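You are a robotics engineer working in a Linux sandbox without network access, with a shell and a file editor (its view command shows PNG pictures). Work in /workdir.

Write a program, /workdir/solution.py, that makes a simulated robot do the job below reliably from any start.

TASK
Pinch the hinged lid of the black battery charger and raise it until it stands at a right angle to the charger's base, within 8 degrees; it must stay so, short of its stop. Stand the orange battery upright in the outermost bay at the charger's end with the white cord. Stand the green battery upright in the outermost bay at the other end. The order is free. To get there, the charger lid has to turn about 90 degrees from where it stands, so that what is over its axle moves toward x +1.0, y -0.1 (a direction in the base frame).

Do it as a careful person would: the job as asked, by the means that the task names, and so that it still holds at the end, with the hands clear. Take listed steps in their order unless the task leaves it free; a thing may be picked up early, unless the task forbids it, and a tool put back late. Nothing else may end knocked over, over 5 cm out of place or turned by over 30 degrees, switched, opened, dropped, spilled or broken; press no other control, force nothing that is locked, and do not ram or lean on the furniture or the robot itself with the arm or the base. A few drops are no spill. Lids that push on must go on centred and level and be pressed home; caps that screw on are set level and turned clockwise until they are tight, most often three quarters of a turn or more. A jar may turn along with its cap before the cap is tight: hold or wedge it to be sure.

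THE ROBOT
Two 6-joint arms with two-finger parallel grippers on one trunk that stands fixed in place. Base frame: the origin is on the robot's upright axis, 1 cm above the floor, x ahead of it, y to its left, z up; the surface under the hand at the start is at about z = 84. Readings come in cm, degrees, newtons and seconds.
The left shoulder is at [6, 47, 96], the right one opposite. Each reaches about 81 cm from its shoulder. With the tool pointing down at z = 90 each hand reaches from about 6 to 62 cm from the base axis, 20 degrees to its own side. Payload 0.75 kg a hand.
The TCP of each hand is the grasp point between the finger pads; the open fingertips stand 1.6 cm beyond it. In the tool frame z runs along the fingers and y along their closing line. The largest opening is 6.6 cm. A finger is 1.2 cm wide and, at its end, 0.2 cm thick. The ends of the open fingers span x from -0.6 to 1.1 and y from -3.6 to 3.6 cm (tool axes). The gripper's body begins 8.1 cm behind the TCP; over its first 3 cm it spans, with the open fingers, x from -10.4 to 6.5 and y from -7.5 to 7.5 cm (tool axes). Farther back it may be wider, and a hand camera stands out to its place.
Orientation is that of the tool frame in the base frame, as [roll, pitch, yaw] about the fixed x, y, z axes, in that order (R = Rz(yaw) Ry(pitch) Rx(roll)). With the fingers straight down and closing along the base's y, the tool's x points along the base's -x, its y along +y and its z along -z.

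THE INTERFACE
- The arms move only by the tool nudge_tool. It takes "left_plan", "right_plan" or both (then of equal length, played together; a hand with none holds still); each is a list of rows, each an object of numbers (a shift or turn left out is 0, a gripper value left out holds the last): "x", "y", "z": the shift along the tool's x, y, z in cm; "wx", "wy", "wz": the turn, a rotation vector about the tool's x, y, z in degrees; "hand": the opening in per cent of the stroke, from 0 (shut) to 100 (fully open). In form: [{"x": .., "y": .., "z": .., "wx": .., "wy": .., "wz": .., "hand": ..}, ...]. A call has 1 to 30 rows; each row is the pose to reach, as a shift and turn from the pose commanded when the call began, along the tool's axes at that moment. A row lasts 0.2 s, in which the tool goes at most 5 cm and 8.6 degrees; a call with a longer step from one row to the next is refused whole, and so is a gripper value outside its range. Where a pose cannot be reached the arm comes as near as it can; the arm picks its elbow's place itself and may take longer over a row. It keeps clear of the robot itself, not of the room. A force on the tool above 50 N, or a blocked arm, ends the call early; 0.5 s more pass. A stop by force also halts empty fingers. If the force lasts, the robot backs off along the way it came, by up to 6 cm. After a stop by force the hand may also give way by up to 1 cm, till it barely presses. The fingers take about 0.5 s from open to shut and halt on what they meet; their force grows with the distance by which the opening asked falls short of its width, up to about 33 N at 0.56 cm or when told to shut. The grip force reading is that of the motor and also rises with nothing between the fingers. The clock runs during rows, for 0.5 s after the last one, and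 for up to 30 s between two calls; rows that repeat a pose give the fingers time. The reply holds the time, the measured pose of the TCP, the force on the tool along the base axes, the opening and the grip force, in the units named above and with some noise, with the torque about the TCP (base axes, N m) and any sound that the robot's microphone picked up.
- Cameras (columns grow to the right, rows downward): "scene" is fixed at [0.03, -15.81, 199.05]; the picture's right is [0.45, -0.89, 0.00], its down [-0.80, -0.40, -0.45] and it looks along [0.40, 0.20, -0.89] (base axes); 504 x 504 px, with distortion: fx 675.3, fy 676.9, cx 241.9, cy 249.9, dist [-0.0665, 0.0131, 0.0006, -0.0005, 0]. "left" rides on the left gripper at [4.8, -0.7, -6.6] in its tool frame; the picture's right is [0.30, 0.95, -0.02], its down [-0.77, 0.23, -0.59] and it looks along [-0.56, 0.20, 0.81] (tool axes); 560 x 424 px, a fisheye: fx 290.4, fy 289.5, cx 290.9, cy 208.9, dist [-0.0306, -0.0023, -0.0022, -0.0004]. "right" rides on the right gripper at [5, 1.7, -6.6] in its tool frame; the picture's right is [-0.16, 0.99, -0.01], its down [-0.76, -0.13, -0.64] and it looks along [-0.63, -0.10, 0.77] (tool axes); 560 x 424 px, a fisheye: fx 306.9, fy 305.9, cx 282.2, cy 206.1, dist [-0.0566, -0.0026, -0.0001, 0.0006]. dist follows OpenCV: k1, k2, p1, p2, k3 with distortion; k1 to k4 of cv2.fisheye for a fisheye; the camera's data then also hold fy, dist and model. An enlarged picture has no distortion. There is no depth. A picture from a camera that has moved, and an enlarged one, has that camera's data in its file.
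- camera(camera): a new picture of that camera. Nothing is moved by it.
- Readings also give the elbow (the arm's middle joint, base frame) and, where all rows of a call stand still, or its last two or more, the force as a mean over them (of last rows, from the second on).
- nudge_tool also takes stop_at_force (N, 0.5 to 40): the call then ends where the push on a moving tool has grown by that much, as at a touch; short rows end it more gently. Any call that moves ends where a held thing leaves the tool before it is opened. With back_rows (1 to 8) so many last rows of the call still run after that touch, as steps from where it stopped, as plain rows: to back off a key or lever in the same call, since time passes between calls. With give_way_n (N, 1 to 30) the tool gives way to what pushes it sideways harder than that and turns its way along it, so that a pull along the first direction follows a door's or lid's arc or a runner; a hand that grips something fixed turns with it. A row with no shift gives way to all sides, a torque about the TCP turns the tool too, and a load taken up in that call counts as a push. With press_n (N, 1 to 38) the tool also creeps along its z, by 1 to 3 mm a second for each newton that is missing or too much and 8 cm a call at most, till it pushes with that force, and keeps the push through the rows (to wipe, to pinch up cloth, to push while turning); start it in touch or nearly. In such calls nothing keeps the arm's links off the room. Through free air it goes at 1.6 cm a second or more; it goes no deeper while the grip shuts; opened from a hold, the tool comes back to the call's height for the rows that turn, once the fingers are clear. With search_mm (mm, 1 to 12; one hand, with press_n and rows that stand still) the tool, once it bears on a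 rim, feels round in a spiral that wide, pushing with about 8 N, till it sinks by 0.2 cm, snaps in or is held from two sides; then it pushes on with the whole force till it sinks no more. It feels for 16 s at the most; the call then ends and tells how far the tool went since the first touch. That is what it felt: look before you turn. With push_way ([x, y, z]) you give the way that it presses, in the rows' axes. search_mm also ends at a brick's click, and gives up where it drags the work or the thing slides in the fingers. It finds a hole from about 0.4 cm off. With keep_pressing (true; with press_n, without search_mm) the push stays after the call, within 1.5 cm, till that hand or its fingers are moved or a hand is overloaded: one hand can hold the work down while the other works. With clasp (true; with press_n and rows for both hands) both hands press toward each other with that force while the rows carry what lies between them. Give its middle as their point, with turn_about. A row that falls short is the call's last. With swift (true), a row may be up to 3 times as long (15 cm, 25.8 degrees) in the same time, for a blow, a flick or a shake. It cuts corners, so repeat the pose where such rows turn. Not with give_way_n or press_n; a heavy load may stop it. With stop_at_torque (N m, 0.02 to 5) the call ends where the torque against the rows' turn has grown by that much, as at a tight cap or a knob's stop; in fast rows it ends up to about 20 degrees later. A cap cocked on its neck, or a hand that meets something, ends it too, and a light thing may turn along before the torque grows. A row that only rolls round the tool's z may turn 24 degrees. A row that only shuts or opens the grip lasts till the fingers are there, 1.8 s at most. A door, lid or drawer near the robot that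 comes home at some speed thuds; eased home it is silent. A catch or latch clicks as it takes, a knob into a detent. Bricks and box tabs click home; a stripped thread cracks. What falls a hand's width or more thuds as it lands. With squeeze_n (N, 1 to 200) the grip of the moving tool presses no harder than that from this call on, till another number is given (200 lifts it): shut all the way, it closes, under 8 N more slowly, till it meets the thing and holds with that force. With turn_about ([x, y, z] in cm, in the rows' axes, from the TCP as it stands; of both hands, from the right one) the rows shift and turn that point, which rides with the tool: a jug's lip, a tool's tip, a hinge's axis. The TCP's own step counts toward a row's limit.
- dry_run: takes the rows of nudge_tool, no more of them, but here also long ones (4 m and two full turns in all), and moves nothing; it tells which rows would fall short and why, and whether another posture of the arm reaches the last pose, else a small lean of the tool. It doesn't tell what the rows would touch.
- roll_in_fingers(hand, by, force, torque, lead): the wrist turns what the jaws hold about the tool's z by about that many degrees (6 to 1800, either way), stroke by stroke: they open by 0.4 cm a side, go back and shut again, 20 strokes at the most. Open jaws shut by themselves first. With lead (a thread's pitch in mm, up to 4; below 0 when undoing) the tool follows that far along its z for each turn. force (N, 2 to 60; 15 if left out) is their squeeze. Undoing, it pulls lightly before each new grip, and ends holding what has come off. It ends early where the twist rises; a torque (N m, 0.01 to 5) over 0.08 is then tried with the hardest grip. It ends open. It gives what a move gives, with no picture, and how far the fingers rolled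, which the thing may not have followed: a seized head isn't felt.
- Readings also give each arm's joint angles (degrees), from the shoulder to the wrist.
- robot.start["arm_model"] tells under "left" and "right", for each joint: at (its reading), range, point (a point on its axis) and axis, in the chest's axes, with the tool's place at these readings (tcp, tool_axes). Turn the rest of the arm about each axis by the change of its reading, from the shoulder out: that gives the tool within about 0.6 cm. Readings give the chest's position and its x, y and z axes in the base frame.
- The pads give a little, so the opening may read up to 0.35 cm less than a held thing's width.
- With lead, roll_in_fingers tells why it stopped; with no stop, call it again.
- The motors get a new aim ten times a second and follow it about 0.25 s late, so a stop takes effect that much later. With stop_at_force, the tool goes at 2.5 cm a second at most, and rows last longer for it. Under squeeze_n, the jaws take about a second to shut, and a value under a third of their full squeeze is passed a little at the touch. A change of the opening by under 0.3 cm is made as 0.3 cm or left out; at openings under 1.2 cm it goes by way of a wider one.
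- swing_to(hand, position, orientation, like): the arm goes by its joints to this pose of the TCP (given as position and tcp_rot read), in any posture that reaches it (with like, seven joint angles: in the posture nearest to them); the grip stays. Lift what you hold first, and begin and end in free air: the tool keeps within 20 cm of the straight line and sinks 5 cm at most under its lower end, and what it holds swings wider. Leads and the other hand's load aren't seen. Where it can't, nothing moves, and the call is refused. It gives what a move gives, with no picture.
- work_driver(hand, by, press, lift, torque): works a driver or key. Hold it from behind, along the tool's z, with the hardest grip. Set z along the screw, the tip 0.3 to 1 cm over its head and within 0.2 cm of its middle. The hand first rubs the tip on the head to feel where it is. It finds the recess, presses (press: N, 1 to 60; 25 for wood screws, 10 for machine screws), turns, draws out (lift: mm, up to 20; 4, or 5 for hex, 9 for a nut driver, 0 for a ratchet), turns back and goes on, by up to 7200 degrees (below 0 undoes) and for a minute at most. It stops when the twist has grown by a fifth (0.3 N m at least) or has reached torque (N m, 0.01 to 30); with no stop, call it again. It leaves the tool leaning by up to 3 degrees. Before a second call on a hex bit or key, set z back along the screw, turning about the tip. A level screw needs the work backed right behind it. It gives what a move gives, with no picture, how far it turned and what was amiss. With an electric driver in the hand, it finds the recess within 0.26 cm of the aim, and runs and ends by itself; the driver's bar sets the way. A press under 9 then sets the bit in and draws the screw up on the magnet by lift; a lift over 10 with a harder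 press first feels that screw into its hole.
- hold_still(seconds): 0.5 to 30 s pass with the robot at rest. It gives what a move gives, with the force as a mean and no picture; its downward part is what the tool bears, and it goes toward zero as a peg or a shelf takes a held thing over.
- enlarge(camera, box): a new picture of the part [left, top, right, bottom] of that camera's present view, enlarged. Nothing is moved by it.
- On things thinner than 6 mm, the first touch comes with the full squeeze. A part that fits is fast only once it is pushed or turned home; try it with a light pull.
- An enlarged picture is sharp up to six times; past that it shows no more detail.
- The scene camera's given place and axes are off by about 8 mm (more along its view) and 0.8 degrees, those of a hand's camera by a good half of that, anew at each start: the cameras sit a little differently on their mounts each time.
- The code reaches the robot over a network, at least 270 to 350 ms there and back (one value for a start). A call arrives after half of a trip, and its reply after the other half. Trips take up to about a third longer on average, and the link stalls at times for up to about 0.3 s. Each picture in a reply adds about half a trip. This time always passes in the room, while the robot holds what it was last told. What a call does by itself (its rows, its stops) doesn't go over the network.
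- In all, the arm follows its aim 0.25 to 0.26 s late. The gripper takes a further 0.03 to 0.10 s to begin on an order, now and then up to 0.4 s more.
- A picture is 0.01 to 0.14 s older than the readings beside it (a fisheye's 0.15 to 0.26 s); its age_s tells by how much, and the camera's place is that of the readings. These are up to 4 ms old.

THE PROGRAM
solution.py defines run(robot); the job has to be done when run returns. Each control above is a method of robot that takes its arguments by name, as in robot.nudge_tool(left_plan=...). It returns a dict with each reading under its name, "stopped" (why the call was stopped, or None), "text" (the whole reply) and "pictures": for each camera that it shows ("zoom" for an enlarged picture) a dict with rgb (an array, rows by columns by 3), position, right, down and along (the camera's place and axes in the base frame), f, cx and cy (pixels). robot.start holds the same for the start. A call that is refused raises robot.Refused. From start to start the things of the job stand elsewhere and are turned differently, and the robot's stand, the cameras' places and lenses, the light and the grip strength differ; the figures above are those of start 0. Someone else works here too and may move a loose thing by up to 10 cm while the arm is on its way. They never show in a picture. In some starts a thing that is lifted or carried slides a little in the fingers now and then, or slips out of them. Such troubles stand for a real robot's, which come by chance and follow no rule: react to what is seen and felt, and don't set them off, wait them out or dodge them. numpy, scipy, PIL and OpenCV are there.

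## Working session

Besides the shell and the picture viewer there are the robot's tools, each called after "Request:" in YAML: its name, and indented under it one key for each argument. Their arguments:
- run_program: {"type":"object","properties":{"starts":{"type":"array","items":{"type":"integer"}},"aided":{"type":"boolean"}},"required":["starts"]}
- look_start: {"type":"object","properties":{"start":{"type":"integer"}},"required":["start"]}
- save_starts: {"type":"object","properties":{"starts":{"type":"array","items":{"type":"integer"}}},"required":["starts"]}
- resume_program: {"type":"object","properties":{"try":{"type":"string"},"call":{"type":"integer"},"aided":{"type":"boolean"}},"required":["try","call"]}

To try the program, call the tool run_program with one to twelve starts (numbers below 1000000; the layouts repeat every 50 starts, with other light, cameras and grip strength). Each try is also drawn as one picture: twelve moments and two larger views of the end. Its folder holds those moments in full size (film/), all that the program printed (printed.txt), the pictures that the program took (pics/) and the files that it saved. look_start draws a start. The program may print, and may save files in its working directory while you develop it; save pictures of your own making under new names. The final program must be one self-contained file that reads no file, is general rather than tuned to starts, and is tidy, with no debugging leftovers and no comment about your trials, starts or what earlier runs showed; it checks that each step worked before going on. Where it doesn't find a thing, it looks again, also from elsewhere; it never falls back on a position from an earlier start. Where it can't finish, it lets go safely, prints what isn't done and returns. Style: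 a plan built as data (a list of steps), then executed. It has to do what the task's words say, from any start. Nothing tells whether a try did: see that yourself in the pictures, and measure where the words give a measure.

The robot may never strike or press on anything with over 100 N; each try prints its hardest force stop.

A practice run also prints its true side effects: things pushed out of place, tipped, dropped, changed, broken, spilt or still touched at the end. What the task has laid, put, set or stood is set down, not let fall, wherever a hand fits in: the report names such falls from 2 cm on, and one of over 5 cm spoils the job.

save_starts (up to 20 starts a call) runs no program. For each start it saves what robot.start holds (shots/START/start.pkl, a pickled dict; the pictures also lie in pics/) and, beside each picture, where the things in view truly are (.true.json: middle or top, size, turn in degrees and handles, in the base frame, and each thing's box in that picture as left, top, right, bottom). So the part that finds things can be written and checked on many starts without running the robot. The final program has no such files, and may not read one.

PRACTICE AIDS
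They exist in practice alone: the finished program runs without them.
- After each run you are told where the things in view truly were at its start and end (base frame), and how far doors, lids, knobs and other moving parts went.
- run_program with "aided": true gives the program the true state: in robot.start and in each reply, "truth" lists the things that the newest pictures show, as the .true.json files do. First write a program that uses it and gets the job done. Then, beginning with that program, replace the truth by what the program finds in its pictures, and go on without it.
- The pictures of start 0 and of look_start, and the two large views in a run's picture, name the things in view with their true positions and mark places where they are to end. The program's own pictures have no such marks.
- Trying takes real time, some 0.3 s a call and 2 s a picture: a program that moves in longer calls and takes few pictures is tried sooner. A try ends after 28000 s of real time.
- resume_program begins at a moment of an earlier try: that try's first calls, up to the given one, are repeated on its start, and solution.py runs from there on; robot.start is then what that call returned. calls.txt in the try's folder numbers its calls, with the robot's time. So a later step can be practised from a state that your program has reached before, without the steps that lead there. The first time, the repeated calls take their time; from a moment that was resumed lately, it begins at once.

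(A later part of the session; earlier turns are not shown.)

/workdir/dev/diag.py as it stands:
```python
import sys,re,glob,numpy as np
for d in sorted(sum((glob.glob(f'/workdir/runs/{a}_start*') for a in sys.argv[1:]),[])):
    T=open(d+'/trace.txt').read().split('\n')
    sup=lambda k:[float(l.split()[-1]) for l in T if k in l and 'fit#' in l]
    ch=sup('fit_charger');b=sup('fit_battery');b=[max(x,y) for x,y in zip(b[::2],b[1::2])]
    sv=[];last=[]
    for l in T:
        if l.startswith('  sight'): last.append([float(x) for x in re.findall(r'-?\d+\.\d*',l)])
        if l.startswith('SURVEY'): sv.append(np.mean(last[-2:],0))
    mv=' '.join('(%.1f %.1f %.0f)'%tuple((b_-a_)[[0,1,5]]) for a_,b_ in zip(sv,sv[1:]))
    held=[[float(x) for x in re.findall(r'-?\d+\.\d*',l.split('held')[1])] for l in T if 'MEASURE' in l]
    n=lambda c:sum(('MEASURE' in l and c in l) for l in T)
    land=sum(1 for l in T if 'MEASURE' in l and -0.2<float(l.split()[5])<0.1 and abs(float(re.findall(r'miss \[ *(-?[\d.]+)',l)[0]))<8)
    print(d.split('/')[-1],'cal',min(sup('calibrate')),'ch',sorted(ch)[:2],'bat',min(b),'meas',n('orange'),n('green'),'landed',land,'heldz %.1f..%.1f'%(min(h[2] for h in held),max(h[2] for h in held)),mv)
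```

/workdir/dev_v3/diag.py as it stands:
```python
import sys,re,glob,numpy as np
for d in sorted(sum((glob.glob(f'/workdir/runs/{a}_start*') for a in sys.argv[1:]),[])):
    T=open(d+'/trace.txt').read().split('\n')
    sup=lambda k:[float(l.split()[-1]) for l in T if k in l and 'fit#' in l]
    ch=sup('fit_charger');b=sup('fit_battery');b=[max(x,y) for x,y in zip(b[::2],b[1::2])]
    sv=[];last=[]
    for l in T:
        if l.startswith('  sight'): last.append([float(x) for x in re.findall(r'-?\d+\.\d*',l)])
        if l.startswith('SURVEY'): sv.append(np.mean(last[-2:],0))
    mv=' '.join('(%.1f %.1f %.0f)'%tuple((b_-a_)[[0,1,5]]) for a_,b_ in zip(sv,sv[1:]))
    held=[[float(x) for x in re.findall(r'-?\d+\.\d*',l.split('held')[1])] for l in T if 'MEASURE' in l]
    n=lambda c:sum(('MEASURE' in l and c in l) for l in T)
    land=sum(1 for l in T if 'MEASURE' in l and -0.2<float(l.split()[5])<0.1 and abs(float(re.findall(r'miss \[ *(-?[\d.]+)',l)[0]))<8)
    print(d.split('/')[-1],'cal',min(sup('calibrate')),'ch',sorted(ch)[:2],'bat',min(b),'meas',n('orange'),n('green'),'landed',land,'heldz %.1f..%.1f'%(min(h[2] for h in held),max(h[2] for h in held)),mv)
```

Request:
run_program:
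  starts: [33,27,19,39,51,152,1003,2554,10005,77706,123457,500008]

```text
start 33: the program ran to its end; ended at 484 s after 263 calls; force stops 0; side effects: none; picture: runs/018_start33/film.png
truly, at the start (base frame, cm): charger lid middle [49.4, 3.3, 92.1], turned to -0.0 degrees (shut 0.0, open 100.0); rechargeable battery middle [39.8, 15.7, 87.5], turned -35.0 degrees; first charger bay top [48.9, 7.0, 86.1], turned -97.0 degrees; rechargeable battery middle [35.1, -0.4, 87.5], turned -163.0 degrees; fourth charger bay top [48.0, -0.1, 86.1], turned -97.0 degrees; battery charger cord middle [51.0, -1.5, 88.2]; battery charger middle [48.4, 3.4, 88.4], turned -97.0 degrees; battery charger plug middle [53.1, -7.2, 87.1], turned -97.0 degrees; torch crank middle [64.8, -6.7, 91.4], turned to 0.0 degrees (shut 0.0, open 360.0); torch switch middle [67.7, -11.9, 89.8], slid to 0.0 (shut 0.0, open 0.8); soap flaker crank middle [59.2, -36.1, 94.7], turned to 0.0 degrees (shut 0.0, open 360.0); dynamo torch middle [67.3, -9.1, 87.4], turned -80.0 degrees
truly, at the end (base frame, cm): charger lid middle [52.3, 2.7, 94.9], turned to 87.8 degrees (shut 0.0, open 100.0); rechargeable battery middle [49.2, 6.7, 88.7], turned -25.0 degrees; first charger bay top [49.3, 6.8, 86.1], turned -98.0 degrees; rechargeable battery middle [48.1, -0.2, 88.7], turned -143.0 degrees; fourth charger bay top [48.2, -0.3, 86.1], turned -98.0 degrees; soap flaker crank middle [59.2, -36.1, 94.7], turned to 0.0 degrees (shut 0.0, open 360.0); first charger contact middle [52.1, 6.4, 95.9], slid to -0.0 (shut 0.0, open 0.4); second charger contact middle [51.8, 4.0, 95.9], slid to -0.0 (shut 0.0, open 0.4); battery charger plug middle [53.3, -7.5, 87.0], turned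 -100.0 degrees; third charger contact middle [51.4, 1.6, 95.9], slid to -0.0 (shut 0.0, open 0.4); fourth charger contact middle [51.1, -0.7, 95.9], slid to -0.0 (shut 0.0, open 0.4); battery charger middle [48.7, 3.2, 88.4], turned -98.0 degrees; battery charger cord middle [51.0, -1.8, 87.6]; flake drawer middle [66.9, -37.0, 87.6], slid to 0.0 (shut 0.0, open 8.0)
truly, parts that move: charger lid turns from 0 (shut) to 100 (open) degrees: -0 at the start, -0 to 87.9 on the way, 87.8 at the end; torch crank turns from 0 (shut) to 360 (open) degrees: 0 at the start, 0 to 0 on the way, 0 at the end; torch switch slides from 0 (shut) to 8 (open) mm: 0 at the start, 0 to 0 on the way, 0 at the end; soap flaker crank turns from 0 (shut) to 360 (open) degrees: 0 at the start, 0 to 0 on the way, 0 at the end; flake drawer slides from 0 (shut) to 80 (open) mm: 0 at the start, 0 to 0 on the way, 0 at the end; first charger contact slides from 0 (shut) to 4 (open) mm: -0 at the start, -0 to -0 on the way, -0 at the end; fourth charger contact slides from 0 (shut) to 4 (open) mm: -0 at the start, -0 to -0 on the way, -0 at the end; second charger contact slides from 0 (shut) to 4 (open) mm: -0 at the start, -0 to -0 on the way, -0 at the end
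Trouble: the charger is not where it was
lid 87.7 wall 799

start 27: the program ran to its end; ended at 407 s after 218 calls; force stops 0; side effects: none; picture: runs/018_start27/film.png
truly, at the start (base frame, cm): charger lid middle [50.6, 3.3, 92.4], turned to -0.0 degrees (shut 0.0, open 100.0); rechargeable battery middle [39.7, 22.7, 87.7], turned 82.0 degrees; first charger bay top [49.3, 6.7, 86.4], turned -84.0 degrees; rechargeable battery middle [36.2, -17.7, 87.7], turned 129.0 degrees; fourth charger bay top [50.1, -0.4, 86.4], turned -84.0 degrees; battery charger middle [49.7, 3.2, 88.6], turned -84.0 degrees; battery charger cord middle [53.3, -1.1, 88.5]; battery charger plug middle [56.6, -6.1, 87.3], turned -84.0 degrees; torch crank middle [62.0, -10.8, 91.7], turned to 0.0 degrees (shut 0.0, open 360.0); torch switch middle [61.8, -16.7, 90.0], slid to 0.0 (shut 0.0, open 0.8); dynamo torch middle [62.9, -14.1, 87.7], turned -111.0 degrees; linen napkin middle [68.1, 18.3, 85.3], its own corners [[53.0, 28.3, 85.2], [58.2, 3.3, 85.2], [83.1, 8.6, 85.2], [77.8, 33.2, 85.2]], 98% lying open
truly, at the end (base frame, cm): charger lid middle [53.6, 3.4, 95.2], turned to 90.9 degrees (shut 0.0, open 100.0); rechargeable battery middle [49.5, 6.6, 88.9], turned 71.0 degrees; first charger bay top [49.5, 6.6, 86.4], turned -85.0 degrees; rechargeable battery middle [50.1, -0.6, 88.9], turned 128.0 degrees; fourth charger bay top [50.1, -0.5, 86.4], turned -85.0 degrees; first charger contact middle [52.5, 6.9, 96.2], slid to -0.0 (shut 0.0, open 0.4); second charger contact middle [52.8, 4.5, 96.2], slid to -0.0 (shut 0.0, open 0.4); third charger contact middle [53.0, 2.1, 96.2], slid to -0.0 (shut 0.0, open 0.4); torch switch middle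 [61.8, -16.7, 90.0], slid to 0.0 (shut 0.0, open 0.8); battery charger middle [49.8, 3.0, 88.6], turned -85.0 degrees; fourth charger contact middle [53.2, -0.2, 96.2], slid to -0.0 (shut 0.0, open 0.4); torch crank middle [62.0, -10.8, 91.7], turned to 0.0 degrees (shut 0.0, open 360.0); soap flaker crank middle [69.1, -32.9, 95.0], turned to 0.0 degrees (shut 0.0, open 360.0); scrubbing brush middle [52.6, 61.6, 87.1], turned -10.0 degrees; battery charger plug middle [57.5, -6.0, 87.3], turned -80.0 degrees; dynamo torch middle [62.9, -14.1, 87.7], turned -111.0 degrees
truly, parts that move: charger lid turns from 0 (shut) to 100 (open) degrees: -0 at the start, -0 to 90.9 on the way, 90.9 at the end; torch crank turns from 0 (shut) to 360 (open) degrees: 0 at the start, 0 to 0 on the way, 0 at the end; torch switch slides from 0 (shut) to 8 (open) mm: 0 at the start, 0 to 0 on the way, 0 at the end; soap flaker crank turns from 0 (shut) to 360 (open) degrees: 0 at the start, 0 to 0 on the way, 0 at the end; stain spray trigger turns from 0 (shut) to 18 (open) degrees: -0 at the start, -0 to -0 on the way, -0 at the end; first charger contact slides from 0 (shut) to 4 (open) mm: -0 at the start, -0 to -0 on the way, -0 at the end; flake drawer slides from 0 (shut) to 80 (open) mm: 0 at the start, 0 to 0 on the way, 0 at the end; fourth charger contact slides from 0 (shut) to 4 (open) mm: -0 at the start, -0 to -0 on the way, -0 at the end
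lid 91.2 wall 724

start 19: the program ran to its end; ended at 451 s after 262 calls; force stops 0; side effects: none; picture: runs/018_start19/film.png
truly, at the start (base frame, cm): charger lid middle [46.3, 5.0, 91.5], turned to -0.0 degrees (shut 0.0, open 100.0); rechargeable battery middle [27.8, 14.4, 86.9], turned 58.0 degrees; first charger bay top [45.6, 8.7, 85.5], turned -95.0 degrees; rechargeable battery middle [41.9, -9.4, 86.9], turned -26.0 degrees; fourth charger bay top [45.0, 1.5, 85.5], turned -95.0 degrees; battery charger middle [45.3, 5.1, 87.8], turned -95.0 degrees; battery charger cord middle [48.0, 0.2, 87.6]; battery charger plug middle [50.4, -5.3, 86.5], turned -95.0 degrees; torch crank middle [59.1, -11.6, 90.8], turned to 0.0 degrees (shut 0.0, open 360.0); torch switch middle [57.8, -17.4, 89.2], slid to 0.0 (shut 0.0, open 0.8); dynamo torch middle [59.3, -15.0, 86.8], turned -123.0 degrees; soap flaker crank middle [57.5, -34.0, 94.1], turned to 0.0 degrees (shut 0.0, open 360.0); linen napkin middle [66.3, 16.4, 84.5], its own corners [[53.4, 29.1, 84.4], [53.7, 3.6, 84.4], [79.1, 4.1, 84.4], [78.7, 29.1, 84.4]], 98% lying open
truly, at the end (base frame, cm): charger lid middle [49.3, 4.8, 94.3], turned to 88.8 degrees (shut 0.0, open 100.0); rechargeable battery middle [45.9, 8.6, 88.1], turned 83.0 degrees; first charger bay top [45.8, 8.6, 85.5], turned -94.0 degrees; rechargeable battery middle [45.3, 1.4, 88.1], turned -39.0 degrees; fourth charger bay top [45.4, 1.4, 85.5], turned -94.0 degrees; soap flaker crank middle [57.5, -34.0, 94.1], turned to 0.0 degrees (shut 0.0, open 360.0); first charger contact middle [48.8, 8.4, 95.3], slid to -0.0 (shut 0.0, open 0.4); second charger contact middle [48.6, 6.0, 95.3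], slid to -0.0 (shut 0.0, open 0.4); third charger contact middle [48.5, 3.6, 95.3], slid to -0.0 (shut 0.0, open 0.4); torch switch middle [57.8, -17.4, 89.2], slid to 0.0 (shut 0.0, open 0.8); battery charger middle [45.6, 5.0, 87.8], turned -94.0 degrees; fourth charger contact middle [48.3, 1.3, 95.3], slid to -0.0 (shut 0.0, open 0.4); battery charger plug middle [51.2, -5.5, 86.5], turned -95.0 degrees; torch crank middle [59.1, -11.6, 90.8], turned to 0.0 degrees (shut 0.0, open 360.0); dynamo torch middle [59.3, -15.0, 86.8], turned -123.0 degrees; flake drawer middle [65.2, -34.7, 87.1], slid to 0.0 (shut 0.0, open 8.0)
truly, parts that move: charger lid turns from 0 (shut) to 100 (open) degrees: -0 at the start, -0 to 88.9 on the way, 88.8 at the end; torch crank turns from 0 (shut) to 360 (open) degrees: 0 at the start, 0 to 0 on the way, 0 at the end; torch switch slides from 0 (shut) to 8 (open) mm: 0 at the start, 0 to 0 on the way, 0 at the end; soap flaker crank turns from 0 (shut) to 360 (open) degrees: 0 at the start, 0 to 0 on the way, 0 at the end; flake drawer slides from 0 (shut) to 80 (open) mm: 0 at the start, 0 to 0 on the way, 0 at the end; fourth charger contact slides from 0 (shut) to 4 (open) mm: -0 at the start, -0 to -0 on the way, -0 at the end; third charger contact slides from 0 (shut) to 4 (open) mm: -0 at the start, -0 to -0 on the way, -0 at the end; stain spray trigger turns from 0 (shut) to 18 (open) degrees: -0 at the start, -0 to -0 on the way, -0 at the end
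lid 88.7 wall 766

start 39: the program ran to its end; ended at 390 s after 202 calls; force stops 0; side effects: none; picture: runs/018_start39/film.png
truly, at the start (base frame, cm): charger lid middle [49.4, 2.3, 91.7], turned to -0.0 degrees (shut 0.0, open 100.0); rechargeable battery middle [39.5, 15.1, 87.0], turned 12.0 degrees; first charger bay top [48.1, 5.8, 85.7], turned -85.0 degrees; rechargeable battery middle [46.0, -20.8, 87.0], turned -16.0 degrees; fourth charger bay top [48.8, -1.4, 85.7], turned -85.0 degrees; battery charger middle [48.5, 2.2, 87.9], turned -85.0 degrees; battery charger cord middle [52.0, -2.1, 87.2]; battery charger plug middle [55.9, -6.3, 86.6], turned -77.0 degrees
truly, at the end (base frame, cm): charger lid middle [52.0, 2.4, 94.5], turned to 86.4 degrees (shut 0.0, open 100.0); rechargeable battery middle [48.0, 5.7, 88.2], turned 11.0 degrees; first charger bay top [48.1, 5.7, 85.7], turned -85.0 degrees; rechargeable battery middle [48.7, -1.5, 88.2], turned -41.0 degrees; fourth charger bay top [48.7, -1.5, 85.7], turned -85.0 degrees; first charger contact middle [50.9, 6.0, 95.4], slid to -0.0 (shut 0.0, open 0.4); second charger contact middle [51.1, 3.6, 95.4], slid to -0.0 (shut 0.0, open 0.4); third charger contact middle [51.3, 1.2, 95.4], slid to -0.0 (shut 0.0, open 0.4); fourth charger contact middle [51.5, -1.2, 95.4], slid to -0.0 (shut 0.0, open 0.4); soap flaker crank middle [67.0, -34.3, 94.3], turned to 0.0 degrees (shut 0.0, open 360.0); battery charger middle [48.4, 2.1, 87.9], turned -85.0 degrees; battery charger plug middle [56.4, -6.5, 86.6], turned -75.0 degrees; battery charger cord middle [52.2, -2.4, 87.2]
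truly, parts that move: charger lid turns from 0 (shut) to 100 (open) degrees: -0 at the start, -0 to 90.1 on the way, 86.4 at the end; soap flaker crank turns from 0 (shut) to 360 (open) degrees: 0 at the start, 0 to 0 on the way, 0 at the end; torch crank turns from 0 (shut) to 360 (open) degrees: 0 at the start, 0 to 0 on the way, 0 at the end; torch switch slides from 0 (shut) to 8 (open) mm: 0 at the start, 0 to 0 on the way, 0 at the end; stain spray trigger turns from 0 (shut) to 18 (open) degrees: -0 at the start, -0 to -0 on the way, -0 at the end; flake drawer slides from 0 (shut) to 80 (open) mm: 0 at the start, 0 to 0 on the way, 0 at the end; first charger contact slides from 0 (shut) to 4 (open) mm: -0 at the start, -0 to -0 on the way, -0 at the end; fourth charger contact slides from 0 (shut) to 4 (open) mm: -0 at the start, -0 to -0 on the way, -0 at the end
lid 87.8 wall 687

start 51: the program ran to its end; ended at 416 s after 229 calls; force stops 0; side effects: none; picture: runs/018_start51/film.png
truly, at the start (base frame, cm): charger lid middle [48.1, 4.4, 92.0], turned to -0.0 degrees (shut 0.0, open 100.0); rechargeable battery middle [35.3, 15.2, 87.3], turned 2.0 degrees; first charger bay top [46.9, 7.9, 86.0], turned -86.0 degrees; rechargeable battery middle [42.0, -14.4, 87.3], turned 69.0 degrees; fourth charger bay top [47.4, 0.7, 86.0], turned -86.0 degrees; battery charger middle [47.2, 4.3, 88.2], turned -86.0 degrees; battery charger cord middle [50.6, -0.1, 88.1]; battery charger plug middle [53.7, -5.3, 87.0], turned -86.0 degrees; torch switch middle [62.9, -7.7, 89.6], slid to 0.0 (shut 0.0, open 0.8); torch crank middle [65.4, -2.3, 91.3], turned to 0.0 degrees (shut 0.0, open 360.0); dynamo torch middle [64.9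, -5.7, 87.3], turned -135.0 degrees
truly, at the end (base frame, cm): charger lid middle [51.1, 4.4, 94.8], turned to 89.2 degrees (shut 0.0, open 100.0); rechargeable battery middle [47.1, 7.7, 88.5], turned 17.0 degrees; first charger bay top [47.1, 7.7, 86.0], turned -86.0 degrees; rechargeable battery middle [47.5, 0.6, 88.5], turned 58.0 degrees; fourth charger bay top [47.6, 0.6, 86.0], turned -86.0 degrees; first charger contact middle [50.1, 7.9, 95.7], slid to -0.0 (shut 0.0, open 0.4); second charger contact middle [50.2, 5.5, 95.7], slid to -0.0 (shut 0.0, open 0.4); third charger contact middle [50.4, 3.1, 95.7], slid to -0.0 (shut 0.0, open 0.4); battery charger middle [47.4, 4.1, 88.2], turned -86.0 degrees; soap flaker crank middle [65.1, -32.6, 94.6], turned to 0.0 degrees (shut 0.0, open 360.0); fourth charger contact middle [50.6, 0.7, 95.7], slid to -0.0 (shut 0.0, open 0.4); battery charger plug middle [54.2, -5.6, 86.9], turned -86.0 degrees; battery charger cord middle [50.8, -0.4, 87.9]
truly, parts that move: charger lid turns from 0 (shut) to 100 (open) degrees: -0 at the start, -0 to 89.3 on the way, 89.2 at the end; torch switch slides from 0 (shut) to 8 (open) mm: 0 at the start, 0 to 0 on the way, 0 at the end; torch crank turns from 0 (shut) to 360 (open) degrees: 0 at the start, 0 to 0 on the way, 0 at the end; soap flaker crank turns from 0 (shut) to 360 (open) degrees: 0 at the start, 0 to 0 on the way, 0 at the end; stain spray trigger turns from 0 (shut) to 18 (open) degrees: -0 at the start, -0 to -0 on the way, -0 at the end; fourth charger contact slides from 0 (shut) to 4 (open) mm: -0 at the start, -0 to -0 on the way, -0 at the end; first charger contact slides from 0 (shut) to 4 (open) mm: -0 at the start, -0 to -0 on the way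, -0 at the end; third charger contact slides from 0 (shut) to 4 (open) mm: -0 at the start, -0 to -0 on the way, -0 at the end
lid 89.7 wall 739

start 152: the program ran to its end; ended at 390 s after 219 calls; force stops 0; side effects: none; picture: runs/018_start152/film.png
truly, at the start (base frame, cm): charger lid middle [49.1, 3.7, 91.6], turned to -0.0 degrees (shut 0.0, open 100.0); rechargeable battery middle [34.4, 19.5, 87.0], turned 142.0 degrees; rechargeable battery middle [35.7, -11.9, 87.0], turned -62.0 degrees; fourth charger bay top [48.1, 0.1, 85.6], turned -92.0 degrees; battery charger middle [48.2, 3.7, 87.9], turned -92.0 degrees; battery charger cord middle [51.1, -1.0, 87.7]; battery charger plug middle [53.8, -6.4, 86.6], turned -92.0 degrees; torch switch middle [61.9, -14.5, 89.3], slid to 0.0 (shut 0.0, open 0.8); torch crank middle [65.1, -9.4, 90.9], turned to 0.0 degrees (shut 0.0, open 360.0); dynamo torch middle [64.2, -12.7, 86.9], turned -142.0 degrees; linen napkin middle [68.5, 16.1, 84.6], its own corners [[55.0, 28.2, 84.5], [56.6, 2.6, 84.5], [82.0, 4.4, 84.5], [80.2, 29.5, 84.5]], 98% lying open
truly, at the end (base frame, cm): charger lid middle [51.9, 3.5, 94.4], turned to 89.3 degrees (shut 0.0, open 100.0); rechargeable battery middle [48.2, 7.2, 88.2], turned 172.0 degrees; first charger bay top [48.3, 7.2, 85.6], turned -91.0 degrees; rechargeable battery middle [48.2, 0.0, 88.2], turned -106.0 degrees; fourth charger bay top [48.1, 0.0, 85.6], turned -91.0 degrees; first charger contact middle [51.3, 7.1, 95.4], slid to -0.0 (shut 0.0, open 0.4); soap flaker crank middle [62.3, -34.7, 94.2], turned to 0.0 degrees (shut 0.0, open 360.0); second charger contact middle [51.2, 4.7, 95.4], slid to -0.0 (shut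 0.0, open 0.4); third charger contact middle [51.2, 2.3, 95.4], slid to -0.0 (shut 0.0, open 0.4); battery charger middle [48.2, 3.6, 87.9], turned -91.0 degrees; fourth charger contact middle [51.1, -0.1, 95.4], slid to -0.0 (shut 0.0, open 0.4); battery charger plug middle [54.1, -6.7, 86.6], turned -91.0 degrees; torch switch middle [61.9, -14.5, 89.3], slid to 0.0 (shut 0.0, open 0.8); battery charger cord middle [51.3, -1.3, 87.6]
truly, parts that move: charger lid turns from 0 (shut) to 100 (open) degrees: -0 at the start, -0 to 89.4 on the way, 89.3 at the end; torch switch slides from 0 (shut) to 8 (open) mm: 0 at the start, 0 to 0 on the way, 0 at the end; torch crank turns from 0 (shut) to 360 (open) degrees: 0 at the start, 0 to 0 on the way, 0 at the end; soap flaker crank turns from 0 (shut) to 360 (open) degrees: 0 at the start, 0 to 0 on the way, 0 at the end; flake drawer slides from 0 (shut) to 80 (open) mm: 0 at the start, 0 to 0 on the way, 0 at the end; stain spray trigger turns from 0 (shut) to 18 (open) degrees: -0 at the start, -0 to -0 on the way, -0 at the end; first charger contact slides from 0 (shut) to 4 (open) mm: -0 at the start, -0 to -0 on the way, -0 at the end; fourth charger contact slides from 0 (shut) to 4 (open) mm: -0 at the start, -0 to -0 on the way, -0 at the end
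lid 89.4 wall 704

start 1003: the program ran to its end; ended at 358 s after 188 calls; force stops 0; side effects: none; picture: runs/018_start1003/film.png
truly, at the start (base frame, cm): charger lid middle [43.9, 7.9, 91.6], turned to -0.0 degrees (shut 0.0, open 100.0); rechargeable battery middle [27.9, 27.8, 86.9], turned 108.0 degrees; first charger bay top [42.9, 11.5, 85.6], turned -88.0 degrees; rechargeable battery middle [31.0, 6.3, 86.9], turned 163.0 degrees; fourth charger bay top [43.1, 4.3, 85.6], turned -88.0 degrees; battery charger middle [43.0, 7.9, 87.8], turned -88.0 degrees; battery charger cord middle [46.2, 3.3, 87.7]; linen napkin middle [62.6, 21.4, 84.5], its own corners [[48.4, 32.6, 84.5], [51.5, 7.3, 84.5], [76.7, 10.5, 84.5], [73.6, 35.3, 84.5]], 98% lying open; battery charger plug middle [49.1, -2.0, 86.6], turned -89.0 degrees
truly, at the end (base frame, cm): charger lid middle [46.8, 8.0, 94.4], turned to 90.4 degrees (shut 0.0, open 100.0); rechargeable battery middle [42.9, 11.6, 88.1], turned 107.0 degrees; first charger bay top [42.9, 11.6, 85.6], turned -89.0 degrees; rechargeable battery middle [43.1, 4.3, 88.1], turned -169.0 degrees; fourth charger bay top [43.1, 4.4, 85.6], turned -89.0 degrees; first charger contact middle [46.0, 11.6, 95.4], slid to -0.0 (shut 0.0, open 0.4); second charger contact middle [46.0, 9.2, 95.4], slid to -0.0 (shut 0.0, open 0.4); third charger contact middle [46.1, 6.8, 95.4], slid to -0.0 (shut 0.0, open 0.4); soap flaker crank middle [59.2, -29.7, 94.2], turned to 0.0 degrees (shut 0.0, open 360.0); fourth charger contact middle [46.1, 4.4, 95.4], slid to -0.0 (shut 0.0, open 0.4); battery charger middle [43.0, 8.0, 87.8], turned -89.0 degrees; battery charger cord middle [46.2,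 3.3, 87.7]; battery charger plug middle [49.1, -2.0, 86.6], turned -89.0 degrees; linen napkin middle [62.6, 21.4, 84.5], its own corners [[48.4, 32.6, 84.5], [51.5, 7.3, 84.5], [76.7, 10.5, 84.5], [73.6, 35.3, 84.5]], 98% lying open; torch crank middle [59.6, -5.9, 90.9], turned to 0.0 degrees (shut 0.0, open 360.0); torch switch middle [62.6, -11.0, 89.2], slid to 0.0 (shut 0.0, open 0.8)
truly, parts that move: charger lid turns from 0 (shut) to 100 (open) degrees: -0 at the start, -0 to 90.4 on the way, 90.4 at the end; soap flaker crank turns from 0 (shut) to 360 (open) degrees: 0 at the start, 0 to 0 on the way, 0 at the end; torch crank turns from 0 (shut) to 360 (open) degrees: 0 at the start, 0 to 0 on the way, 0 at the end; flake drawer slides from 0 (shut) to 80 (open) mm: 0 at the start, 0 to 0 on the way, 0 at the end; torch switch slides from 0 (shut) to 8 (open) mm: 0 at the start, 0 to 0 on the way, 0 at the end; stain spray trigger turns from 0 (shut) to 18 (open) degrees: -0 at the start, -0 to -0 on the way, -0 at the end; peg jaw turns from 0 (shut) to 20 (open) degrees: -0 at the start, -0 to -0 on the way, -0 at the end; fourth charger contact slides from 0 (shut) to 4 (open) mm: -0 at the start, -0 to -0 on the way, -0 at the end
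lid 90.5 wall 663

start 2554: the program ran to its end; ended at 382 s after 202 calls; force stops 0; side effects: none; picture: runs/018_start2554/film.png
truly, at the start (base frame, cm): charger lid middle [46.1, 2.4, 91.3], turned to -0.0 degrees (shut 0.0, open 100.0); rechargeable battery middle [32.8, 21.2, 86.6], turned 94.0 degrees; first charger bay top [45.0, 6.0, 85.3], turned -88.0 degrees; rechargeable battery middle [29.3, -14.8, 86.6], turned -60.0 degrees; fourth charger bay top [45.3, -1.2, 85.3], turned -88.0 degrees; battery charger cord middle [48.4, -2.2, 87.4]; battery charger middle [45.1, 2.4, 87.5], turned -88.0 degrees; battery charger plug middle [51.4, -7.4, 86.2], turned -88.0 degrees; torch crank middle [59.7, -5.9, 90.6], turned to 0.0 degrees (shut 0.0, open 360.0); torch switch middle [62.2, -11.2, 88.9], slid to 0.0 (shut 0.0, open 0.8); dynamo torch middle [62.0, -8.4, 86.6], turned -84.0 degrees
truly, at the end (base frame, cm): charger lid middle [49.0, 2.4, 94.1], turned to 91.7 degrees (shut 0.0, open 100.0); rechargeable battery middle [44.9, 5.7, 87.8], turned 114.0 degrees; first charger bay top [45.0, 5.8, 85.3], turned -88.0 degrees; rechargeable battery middle [45.3, -1.3, 87.8], turned -73.0 degrees; fourth charger bay top [45.3, -1.3, 85.3], turned -88.0 degrees; first charger contact middle [48.2, 6.0, 95.0], slid to -0.0 (shut 0.0, open 0.4); second charger contact middle [48.3, 3.6, 95.0], slid to -0.0 (shut 0.0, open 0.4); soap flaker crank middle [61.9, -35.0, 93.9], turned to 0.0 degrees (shut 0.0, open 360.0); third charger contact middle [48.4, 1.2, 95.0], slid to -0.0 (shut 0.0, open 0.4); fourth charger contact middle [48.5, -1.2, 95.0], slid to -0.0 (shut 0.0, open 0.4); battery charger plug middle [52.3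, -7.4, 86.2], turned -85.0 degrees; battery charger middle [45.2, 2.2, 87.5], turned -88.0 degrees; battery charger cord middle [48.6, -2.4, 86.9]; torch switch middle [62.2, -11.2, 88.9], slid to 0.0 (shut 0.0, open 0.8); torch crank middle [59.7, -5.9, 90.6], turned to 0.0 degrees (shut 0.0, open 360.0); scrubbing brush middle [53.1, 63.2, 86.0], turned -15.0 degrees
truly, parts that move: charger lid turns from 0 (shut) to 100 (open) degrees: -0 at the start, -0 to 91.8 on the way, 91.7 at the end; torch crank turns from 0 (shut) to 360 (open) degrees: 0 at the start, 0 to 0 on the way, 0 at the end; torch switch slides from 0 (shut) to 8 (open) mm: 0 at the start, 0 to 0 on the way, 0 at the end; soap flaker crank turns from 0 (shut) to 360 (open) degrees: 0 at the start, 0 to 0 on the way, 0 at the end; peg jaw turns from 0 (shut) to 20 (open) degrees: -0 at the start, -0 to -0 on the way, -0 at the end; stain spray trigger turns from 0 (shut) to 18 (open) degrees: -0 at the start, -0 to -0 on the way, -0 at the end; first charger contact slides from 0 (shut) to 4 (open) mm: -0 at the start, -0 to -0 on the way, -0 at the end; fourth charger contact slides from 0 (shut) to 4 (open) mm: -0 at the start, -0 to -0 on the way, -0 at the end
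lid 92.4 wall 671

start 10005: the program ran to its end; ended at 398 s after 220 calls; force stops 0; side effects: none; picture: runs/018_start10005/film.png
truly, at the start (base frame, cm): charger lid middle [50.1, 1.3, 92.8], turned to -0.0 degrees (shut 0.0, open 100.0); rechargeable battery middle [49.9, 17.5, 88.1], turned 112.0 degrees; rechargeable battery middle [29.3, -7.2, 88.1], turned 174.0 degrees; fourth charger bay top [48.8, -2.2, 86.8], turned -96.0 degrees; battery charger middle [49.1, 1.4, 89.0], turned -96.0 degrees; battery charger cord middle [51.7, -3.6, 88.8]; battery charger plug middle [53.9, -9.2, 87.7], turned -97.0 degrees; torch crank middle [62.2, -8.6, 92.0], turned to 0.0 degrees (shut 0.0, open 360.0)
truly, at the end (base frame, cm): charger lid middle [53.0, 0.9, 95.5], turned to 90.8 degrees (shut 0.0, open 100.0); rechargeable battery middle [49.6, 4.8, 89.3], turned 110.0 degrees; first charger bay top [49.6, 4.9, 86.8], turned -97.0 degrees; rechargeable battery middle [48.7, -2.3, 89.3], turned 134.0 degrees; fourth charger bay top [48.8, -2.3, 86.8], turned -97.0 degrees; soap flaker crank middle [60.3, -38.1, 95.4], turned to 0.0 degrees (shut 0.0, open 360.0); first charger contact middle [52.7, 4.5, 96.5], slid to -0.0 (shut 0.0, open 0.4); fourth charger contact middle [51.9, -2.6, 96.5], slid to -0.0 (shut 0.0, open 0.4); battery charger plug middle [54.8, -9.2, 87.7], turned -92.0 degrees; second charger contact middle [52.4, 2.1, 96.5], slid to -0.0 (shut 0.0, open 0.4); third charger contact middle [52.1, -0.3, 96.5], slid to -0.0 (shut 0.0, open 0.4); battery charger cord middle [51.9, -3.8, 88.4]; battery charger middle [49.2, 1.3, 89.0], turned -97.0 degrees; torch crank middle [62.2, -8.6, 92.0], turned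 to 0.0 degrees (shut 0.0, open 360.0)
truly, parts that move: charger lid turns from 0 (shut) to 100 (open) degrees: -0 at the start, -0 to 90.8 on the way, 90.8 at the end; torch crank turns from 0 (shut) to 360 (open) degrees: 0 at the start, 0 to 0 on the way, 0 at the end; soap flaker crank turns from 0 (shut) to 360 (open) degrees: 0 at the start, 0 to 0 on the way, 0 at the end; torch switch slides from 0 (shut) to 8 (open) mm: 0 at the start, 0 to 0 on the way, 0 at the end; third charger contact slides from 0 (shut) to 4 (open) mm: -0 at the start, -0 to -0 on the way, -0 at the end; first charger contact slides from 0 (shut) to 4 (open) mm: -0 at the start, -0 to -0 on the way, -0 at the end; fourth charger contact slides from 0 (shut) to 4 (open) mm: -0 at the start, -0 to -0 on the way, -0 at the end; second charger contact slides from 0 (shut) to 4 (open) mm: -0 at the start, -0 to -0 on the way, -0 at the end
lid 90.3 wall 666

start 77706: the program ran to its end; ended at 492 s after 264 calls; force stops 0; side effects: none; picture: runs/018_start77706/film.png
truly, at the start (base frame, cm): charger lid middle [45.1, 0.9, 92.0], turned to -0.0 degrees (shut 0.0, open 100.0); rechargeable battery middle [40.9, 26.5, 87.3], turned -166.0 degrees; first charger bay top [44.1, 4.5, 86.0], turned -89.0 degrees; rechargeable battery middle [32.1, -12.6, 87.3], turned -178.0 degrees; fourth charger bay top [44.2, -2.7, 86.0], turned -89.0 degrees; battery charger cord middle [47.3, -3.7, 88.1]; battery charger middle [44.1, 0.9, 88.2], turned -89.0 degrees; battery charger plug middle [50.2, -9.0, 86.9], turned -89.0 degrees; torch switch middle [59.1, -11.5, 89.6], slid to 0.0 (shut 0.0, open 0.8); torch crank middle [60.9, -5.8, 91.3], turned to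 0.0 degrees (shut 0.0, open 360.0); dynamo torch middle [60.8, -9.2, 87.3], turned -128.0 degrees; linen napkin middle [63.9, 14.3, 84.9], its own corners [[49.8, 25.6, 84.8], [52.6, 0.2, 84.8], [77.9, 3.2, 84.8], [75.0, 28.1, 84.8]], 98% lying open
truly, at the end (base frame, cm): charger lid middle [48.3, 1.0, 94.8], turned to 88.6 degrees (shut 0.0, open 100.0); rechargeable battery middle [44.5, 4.6, 88.5], turned 177.0 degrees; first charger bay top [44.5, 4.5, 86.0], turned -88.0 degrees; rechargeable battery middle [44.6, -2.7, 88.5], turned 168.0 degrees; fourth charger bay top [44.7, -2.7, 86.0], turned -88.0 degrees; first charger contact middle [47.4, 4.6, 95.7], slid to -0.0 (shut 0.0, open 0.4); soap flaker crank middle [60.1, -36.8, 94.6], turned to 0.0 degrees (shut 0.0, open 360.0); second charger contact middle [47.5, 2.2, 95.7], slid to -0.0 (shut 0.0, open 0.4); fourth charger contact middle [47.6, -2.6, 95.7], slid to -0.0 (shut 0.0, open 0.4); battery charger plug middle [51.5, -8.8, 86.9], turned -86.0 degrees; third charger contact middle [47.5, -0.2, 95.7], slid to -0.0 (shut 0.0, open 0.4); battery charger cord middle [47.9, -3.8, 87.7]; battery charger middle [44.6, 0.9, 88.2], turned -88.0 degrees; torch switch middle [59.1, -11.5, 89.6], slid to 0.0 (shut 0.0, open 0.8); scrubbing brush middle [51.5, 59.2, 86.7], turned -34.0 degrees; dynamo torch middle [60.8, -9.2, 87.3], turned -128.0 degrees
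truly, parts that move: charger lid turns from 0 (shut) to 100 (open) degrees: -0 at the start, -0 to 88.8 on the way, 88.6 at the end; torch switch slides from 0 (shut) to 8 (open) mm: 0 at the start, 0 to 0 on the way, 0 at the end; torch crank turns from 0 (shut) to 360 (open) degrees: 0 at the start, 0 to 0 on the way, 0 at the end; soap flaker crank turns from 0 (shut) to 360 (open) degrees: 0 at the start, 0 to 0 on the way, 0 at the end; first charger contact slides from 0 (shut) to 4 (open) mm: -0 at the start, -0 to -0 on the way, -0 at the end; third charger contact slides from 0 (shut) to 4 (open) mm: -0 at the start, -0 to -0 on the way, -0 at the end; fourth charger contact slides from 0 (shut) to 4 (open) mm: -0 at the start, -0 to -0 on the way, -0 at the end; second charger contact slides from 0 (shut) to 4 (open) mm: -0 at the start, -0 to -0 on the way, -0 at the end
lid 88.4 wall 847

start 123457: the program ran to its end; ended at 421 s after 237 calls; force stops 0; side effects: none; picture: runs/018_start123457/film.png
truly, at the start (base frame, cm): charger lid middle [46.6, 7.7, 92.8], turned to -0.0 degrees (shut 0.0, open 100.0); rechargeable battery middle [29.7, 12.2, 88.1], turned -96.0 degrees; first charger bay top [45.5, 11.2, 86.8], turned -88.0 degrees; rechargeable battery middle [32.0, -4.1, 88.1], turned -109.0 degrees; fourth charger bay top [45.8, 4.0, 86.8], turned -88.0 degrees; battery charger cord middle [48.9, 3.1, 88.9]; battery charger middle [45.6, 7.6, 89.0], turned -88.0 degrees; battery charger plug middle [51.9, -2.2, 87.7], turned -88.0 degrees; torch crank middle [61.8, -6.4, 92.0], turned to 0.0 degrees (shut 0.0, open 360.0); dynamo torch middle [65.2, -6.5, 88.1], turned -37.0 degrees; soap flaker crank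 middle [62.3, -29.8, 95.4], turned to 0.0 degrees (shut 0.0, open 360.0); torch switch middle [67.5, -8.2, 90.4], slid to 0.0 (shut 0.0, open 0.8)
truly, at the end (base frame, cm): charger lid middle [49.4, 7.7, 95.6], turned to 87.5 degrees (shut 0.0, open 100.0); rechargeable battery middle [45.7, 11.1, 89.3], turned -56.0 degrees; first charger bay top [45.7, 11.2, 86.8], turned -89.0 degrees; rechargeable battery middle [45.9, 3.9, 89.3], turned -75.0 degrees; fourth charger bay top [45.9, 4.0, 86.8], turned -89.0 degrees; first charger contact middle [48.6, 11.3, 96.5], slid to -0.0 (shut 0.0, open 0.4); second charger contact middle [48.6, 8.9, 96.5], slid to -0.0 (shut 0.0, open 0.4); third charger contact middle [48.7, 6.5, 96.5], slid to -0.0 (shut 0.0, open 0.4); battery charger middle [45.8, 7.6, 89.0], turned -89.0 degrees; soap flaker crank middle [62.3, -29.8, 95.4], turned to 0.0 degrees (shut 0.0, open 360.0); fourth charger contact middle [48.7, 4.1, 96.5], slid to -0.0 (shut 0.0, open 0.4); battery charger cord middle [49.1, 2.9, 88.5]; battery charger plug middle [52.5, -2.4, 87.7], turned -88.0 degrees; grater drum middle [70.9, -29.5, 99.1], turned to 0.0 degrees (shut 0.0, open 360.0); linen napkin middle [65.1, 21.3, 85.7], its own corners [[50.9, 32.4, 85.6], [54.2, 7.1, 85.6], [79.3, 10.5, 85.6], [76.0, 35.4, 85.6]], 98% lying open
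truly, parts that move: charger lid turns from 0 (shut) to 100 (open) degrees: -0 at the start, -0 to 87.6 on the way, 87.5 at the end; torch crank turns from 0 (shut) to 360 (open) degrees: 0 at the start, 0 to 0 on the way, 0 at the end; soap flaker crank turns from 0 (shut) to 360 (open) degrees: 0 at the start, 0 to 0 on the way, 0 at the end; torch switch slides from 0 (shut) to 8 (open) mm: 0 at the start, 0 to 0 on the way, 0 at the end; grater drum turns from 0 (shut) to 360 (open) degrees: 0 at the start, 0 to 0 on the way, 0 at the end; stain spray trigger turns from 0 (shut) to 18 (open) degrees: -0 at the start, -0 to -0 on the way, -0 at the end; first charger contact slides from 0 (shut) to 4 (open) mm: -0 at the start, -0 to -0 on the way, -0 at the end; fourth charger contact slides from 0 (shut) to 4 (open) mm: -0 at the start, -0 to -0 on the way, -0 at the end
lid 87.2 wall 762

start 500008: the program ran to its end; ended at 347 s after 175 calls; force stops 0; side effects: none; picture: runs/018_start500008/film.png
truly, at the start (base frame, cm): charger lid middle [47.7, 1.9, 91.8], turned to -0.0 degrees (shut 0.0, open 100.0); rechargeable battery middle [36.9, 18.6, 87.1], turned -128.0 degrees; first charger bay top [47.1, 5.6, 85.8], turned -95.0 degrees; rechargeable battery middle [39.7, -19.5, 87.1], turned -96.0 degrees; fourth charger bay top [46.4, -1.6, 85.8], turned -95.0 degrees; battery charger cord middle [49.4, -2.6, 88.7]; battery charger plug middle [50.1, -8.1, 86.6], turned -100.0 degrees; battery charger middle [46.7, 2.0, 88.0], turned -95.0 degrees; torch switch middle [56.9, -16.7, 89.4], slid to 0.0 (shut 0.0, open 0.8); torch crank middle [60.4, -11.8, 91.1], turned to 0.0 degrees (shut 0.0, open 360.0); dynamo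 torch middle [59.3, -15.1, 87.1], turned -146.0 degrees; soap flaker crank middle [59.2, -37.1, 94.4], turned to 0.0 degrees (shut 0.0, open 360.0)
truly, at the end (base frame, cm): charger lid middle [50.7, 1.2, 94.6], turned to 86.1 degrees (shut 0.0, open 100.0); rechargeable battery middle [47.3, 5.1, 88.3], turned -101.0 degrees; first charger bay top [47.3, 5.0, 85.8], turned -93.0 degrees; rechargeable battery middle [46.9, -2.3, 88.3], turned -112.0 degrees; fourth charger bay top [46.9, -2.2, 85.8], turned -93.0 degrees; soap flaker crank middle [59.2, -37.1, 94.4], turned to 0.0 degrees (shut 0.0, open 360.0); first charger contact middle [50.1, 4.9, 95.5], slid to -0.0 (shut 0.0, open 0.4); torch switch middle [56.9, -16.7, 89.4], slid to 0.0 (shut 0.0, open 0.8); second charger contact middle [49.9, 2.5, 95.5], slid to -0.0 (shut 0.0, open 0.4); fourth charger contact middle [49.7, -2.3, 95.5], slid to -0.0 (shut 0.0, open 0.4); battery charger plug middle [53.1, -8.8, 86.6], turned -91.0 degrees; third charger contact middle [49.8, 0.1, 95.5], slid to -0.0 (shut 0.0, open 0.4); dynamo torch middle [59.3, -15.1, 87.1], turned -146.0 degrees; battery charger cord middle [50.0, -3.6, 87.1]; battery charger middle [47.1, 1.4, 88.0], turned -93.0 degrees; torch crank middle [60.4, -11.8, 91.1], turned to 0.0 degrees (shut 0.0, open 360.0)
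truly, parts that move: charger lid turns from 0 (shut) to 100 (open) degrees: -0 at the start, -0 to 86.3 on the way, 86.1 at the end; torch switch slides from 0 (shut) to 8 (open) mm: 0 at the start, 0 to 0 on the way, 0 at the end; torch crank turns from 0 (shut) to 360 (open) degrees: 0 at the start, 0 to 0 on the way, 0 at the end; soap flaker crank turns from 0 (shut) to 360 (open) degrees: 0 at the start, 0 to 0 on the way, 0 at the end; flake drawer slides from 0 (shut) to 80 (open) mm: 0 at the start, 0 to 0 on the way, 0 at the end; fourth charger contact slides from 0 (shut) to 4 (open) mm: -0 at the start, -0 to -0 on the way, -0 at the end; stain spray trigger turns from 0 (shut) to 18 (open) degrees: -0 at the start, -0 to -0 on the way, -0 at the end; third charger contact slides from 0 (shut) to 4 (open) mm: -0 at the start, -0 to -0 on the way, -0 at the end
lid 86.0 wall 692
```

```bash
cd /workdir; python3 dev/diag.py 018; grep -B10 TROUBLE runs/018_start33/trace.txt | cut -c1-150; for r in runs/018_*; do echo $r; grep -B7 -m1 TRACK $r/trace.txt | grep -E "fit#|TRACK" | tail -4| cut -c1-100; done
```

```text
018_start10005 cal 0.93 ch [0.28, 0.37] bat 0.65 meas 5 5 landed 0 heldz 0.6..0.9 (2.1 -1.7 -2) (-0.0 0.2 0) (-0.1 -0.1 1)
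018_start1003 cal 0.91 ch [0.62, 0.62] bat 0.73 meas 5 5 landed 0 heldz 0.6..0.7 (1.7 -0.5 0) (-0.1 0.1 0) (0.0 -0.4 -1)
018_start123457 cal 0.92 ch [0.54, 0.58] bat 0.65 meas 5 7 landed 1 heldz 0.4..0.6 (-1.6 -1.0 1) (0.0 -0.0 -0) (0.1 0.0 -0)
018_start152 cal 0.92 ch [0.6, 0.6] bat 0.62 meas 5 6 landed 0 heldz 0.5..0.8 (1.1 -0.1 -0) (-0.5 0.4 -0) (0.3 -0.2 -0)
018_start19 cal 0.94 ch [0.6, 0.6] bat 0.61 meas 8 5 landed 1 heldz 0.6..1.0 (-0.1 1.3 0) (-0.7 0.6 2) (0.5 -0.3 -1)
018_start2554 cal 0.92 ch [0.5, 0.54] bat 0.56 meas 5 6 landed 0 heldz 0.5..0.8 (-0.9 -2.1 -2) (-0.3 0.2 1) (0.1 -0.0 -0)
018_start27 cal 0.9 ch [0.53, 0.55] bat 0.63 meas 5 6 landed 1 heldz 0.5..0.7 (0.6 1.3 0) (-0.1 0.0 -0) (0.0 -0.1 0)
018_start33 cal 0.91 ch [0.19, 0.21] bat 0.59 meas 8 5 landed 1 heldz 0.4..0.8 (1.3 0.9 1) (0.0 -0.2 -0) (0.5 0.3 -1)
018_start39 cal 0.92 ch [0.52, 0.53] bat 0.58 meas 6 6 landed 0 heldz 0.4..0.9 (0.2 1.7 3) (-0.2 0.3 0) (0.9 -0.3 -1)
018_start500008 cal 0.91 ch [0.32, 0.33] bat 0.64 meas 5 5 landed 0 heldz 0.6..0.8 (-0.1 -0.4 0) (0.1 1.0 2) (-0.1 -0.9 -2)
018_start51 cal 0.91 ch [0.55, 0.57] bat 0.59 meas 5 6 landed 0 heldz 0.6..0.8 (1.5 1.2 -0) (-0.8 -0.1 1) (0.2 -0.1 -1)
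018_start77706 cal 0.91 ch [0.47, 0.6] bat 0.6 meas 6 5 landed 0 heldz 0.6..0.8 (2.0 0.2 0) (0.4 -0.0 -0) (-0.6 0.4 1) (0.2 -0.4 -0)
   fit#0 calibrate [ 0.59 -0.09  0.15] [0.  0.1 0.1] sup 0.91
   fit#1 calibrate [-0.23 -0.11  0.73] [ 0.2 -0.  -0.2] sup 0.94
   fit#2 fit_charger [-0.09  0.57 -0.42] [-1.2  3.1  1.3] sup 0.38
   fit#3 fit_charger [-0.49  0.18 -5.33] [0.1 3.  1.2] sup 0.35
   fit#4 fit_charger [-0.16 -0.33 -0.74] [-0.7  1.8  0.1] sup 0.44
   fit#5 fit_charger [ 0.12  6.35 -3.16] [  0.9 -13.4   1.5] sup 0.21
   fit#6 fit_charger [-4.57  0.63  5.66] [ -0.2 -16.1   0.7] sup 0.28
   fit#7 fit_charger [-0.04 -0.07  0.11] [-0.  -2.1  0. ] sup 0.29
TROUBLE t 15.6 the charger is not where it was
runs/018_start10005
   fit#34 fit_charger [ 0.57 -0.44  0.64] [-1.  -1.8  1.2] sup 0.70
   fit#35 fit_charger [0.54 0.49 0.13] [0.1 0.2 1.4] sup 0.76
   fit#36 fit_charger [0.19 0.04 0.04] [ 0.1 -0.1 -0.8] sup 0.65
TRACK [49.87  1.56 85.77] yaw -5.3
runs/018_start1003
   fit#22 fit_charger [-0.97 -0.52 -0.04] [-0.5  0.7 -0.8] sup 0.73
   fit#23 fit_charger [-0.03 -0.48  0.55] [-1.6  0.2 -0.7] sup 0.78
   fit#24 fit_charger [ 0.07 -0.01  0.  ] [ 0.1 -0.  -0.5] sup 0.66
TRACK [43.83  7.74 84.05] yaw 1.3
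runs/018_start123457
   fit#22 fit_charger [ 0.39 -0.15  0.54] [-0.9 -1.3  1.1] sup 0.61
   fit#23 fit_charger [0.51 0.38 0.19] [ 0.4 -0.1  1.4] sup 0.64
   fit#24 fit_charger [ 0.16  0.03 -0.06] [ 0.1  0.6 -1.2] sup 0.69
TRACK [46.22  7.71 85.47] yaw 1.2
runs/018_start152
   fit#21 fit_charger [0.26 0.25 0.4 ] [ 1.2 -0.4 -0.6] sup 0.67
   fit#22 fit_charger [ 0.32 -0.22  0.21] [-0.  -0.4 -0.9] sup 0.70
   fit#23 fit_charger [ 0.09 -0.02  0.06] [-0.1 -0.2  0.3] sup 0.72
TRACK [48.47  3.37 84.43] yaw -1.6
runs/018_start19
   fit#27 fit_charger [ 0.77 -0.21  0.25] [ 0.  -2.1 -1.6] sup 0.63
   fit#28 fit_charger [ 0.29 -1.12 -0.74] [-2.5 -0.  -1.4] sup 0.71
   fit#29 fit_charger [ 0.08 -0.    0.1 ] [-0.   0.   0.8] sup 0.70
TRACK [45.49  5.11 84.58] yaw -4.8
runs/018_start2554
   fit#26 fit_charger [ 1.94 -0.59  2.16] [-3.6 -2.8  3.5] sup 0.67
   fit#27 fit_charger [1.82 1.07 0.37] [ 0.7 -1.8  4.4] sup 0.75
   fit#28 fit_charger [0.13 0.05 0.01] [ 0.  -0.  -0.7] sup 0.64
TRACK [45.51  3.12 83.86] yaw 3.8
runs/018_start27
   fit#28 fit_charger [-0.3   0.84 -0.83] [ 2.7 -1.2  0.2] sup 0.64
   fit#29 fit_charger [-0.67  0.6  -0.96] [ 2.6  1.9 -1.2] sup 0.72
   fit#30 fit_charger [0.17 0.03 0.06] [-0.  -0.2 -1. ] sup 0.65
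TRACK [50.22  3.14 85.44] yaw 5.9
runs/018_start33
   fit#34 fit_charger [1.15 0.56 1.21] [ 2.8 -2.1 -2. ] sup 0.56
   fit#35 fit_charger [ 1.02 -0.83  0.24] [-0.2 -1.3 -2.5] sup 0.59
   fit#36 fit_charger [ 0.    0.02 -0.06] [0.1 0.  0.3] sup 0.70
TRACK [48.53  3.19 84.94] yaw -7.1
runs/018_start39
   fit#22 fit_charger [-0.08 -0.08  0.15] [-0.9 -0.4 -0.1] sup 0.57
   fit#23 fit_charger [0.3  0.02 0.16] [ 0.2 -0.1  1.1] sup 0.70
   fit#24 fit_charger [ 0.02  0.05 -0.05] [-0.1  0.  -0.2] sup 0.64
TRACK [48.83  2.53 84.54] yaw 4.4
runs/018_start500008
   fit#24 fit_charger [-0.69 -0.41 -0.89] [-2.1 -0.5  0.6] sup 0.62
   fit#25 fit_charger [-0.72 -0.13 -0.42] [-1.   0.6  1.4] sup 0.65
   fit#26 fit_charger [ 0.14 -0.01 -0.14] [0.1 0.  1.4] sup 0.70
TRACK [47.34  2.24 84.8 ] yaw -3.7
runs/018_start51
   fit#22 fit_charger [-1.2  -0.27 -0.42] [ 0.7  1.1 -1.4] sup 0.70
   fit#23 fit_charger [-0.61 -0.65  0.31] [-1.8  0.3 -1.5] sup 0.75
   fit#24 fit_charger [0.16 0.17 0.1 ] [ 0.3 -0.2 -0.7] sup 0.64
TRACK [48.05  4.71 84.93] yaw 3.3
runs/018_start77706
   fit#28 fit_charger [-0.5  -0.29  0.01] [-0.1  0.4 -0.3] sup 0.69
   fit#29 fit_charger [ 0.01 -0.19  0.34] [-1.  -0.1 -0.2] sup 0.75
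   fit#30 fit_charger [ 0.05  0.06 -0.08] [-0.  0. -1.] sup 0.65
TRACK [44.67  1.56 84.97] yaw 0.2
```

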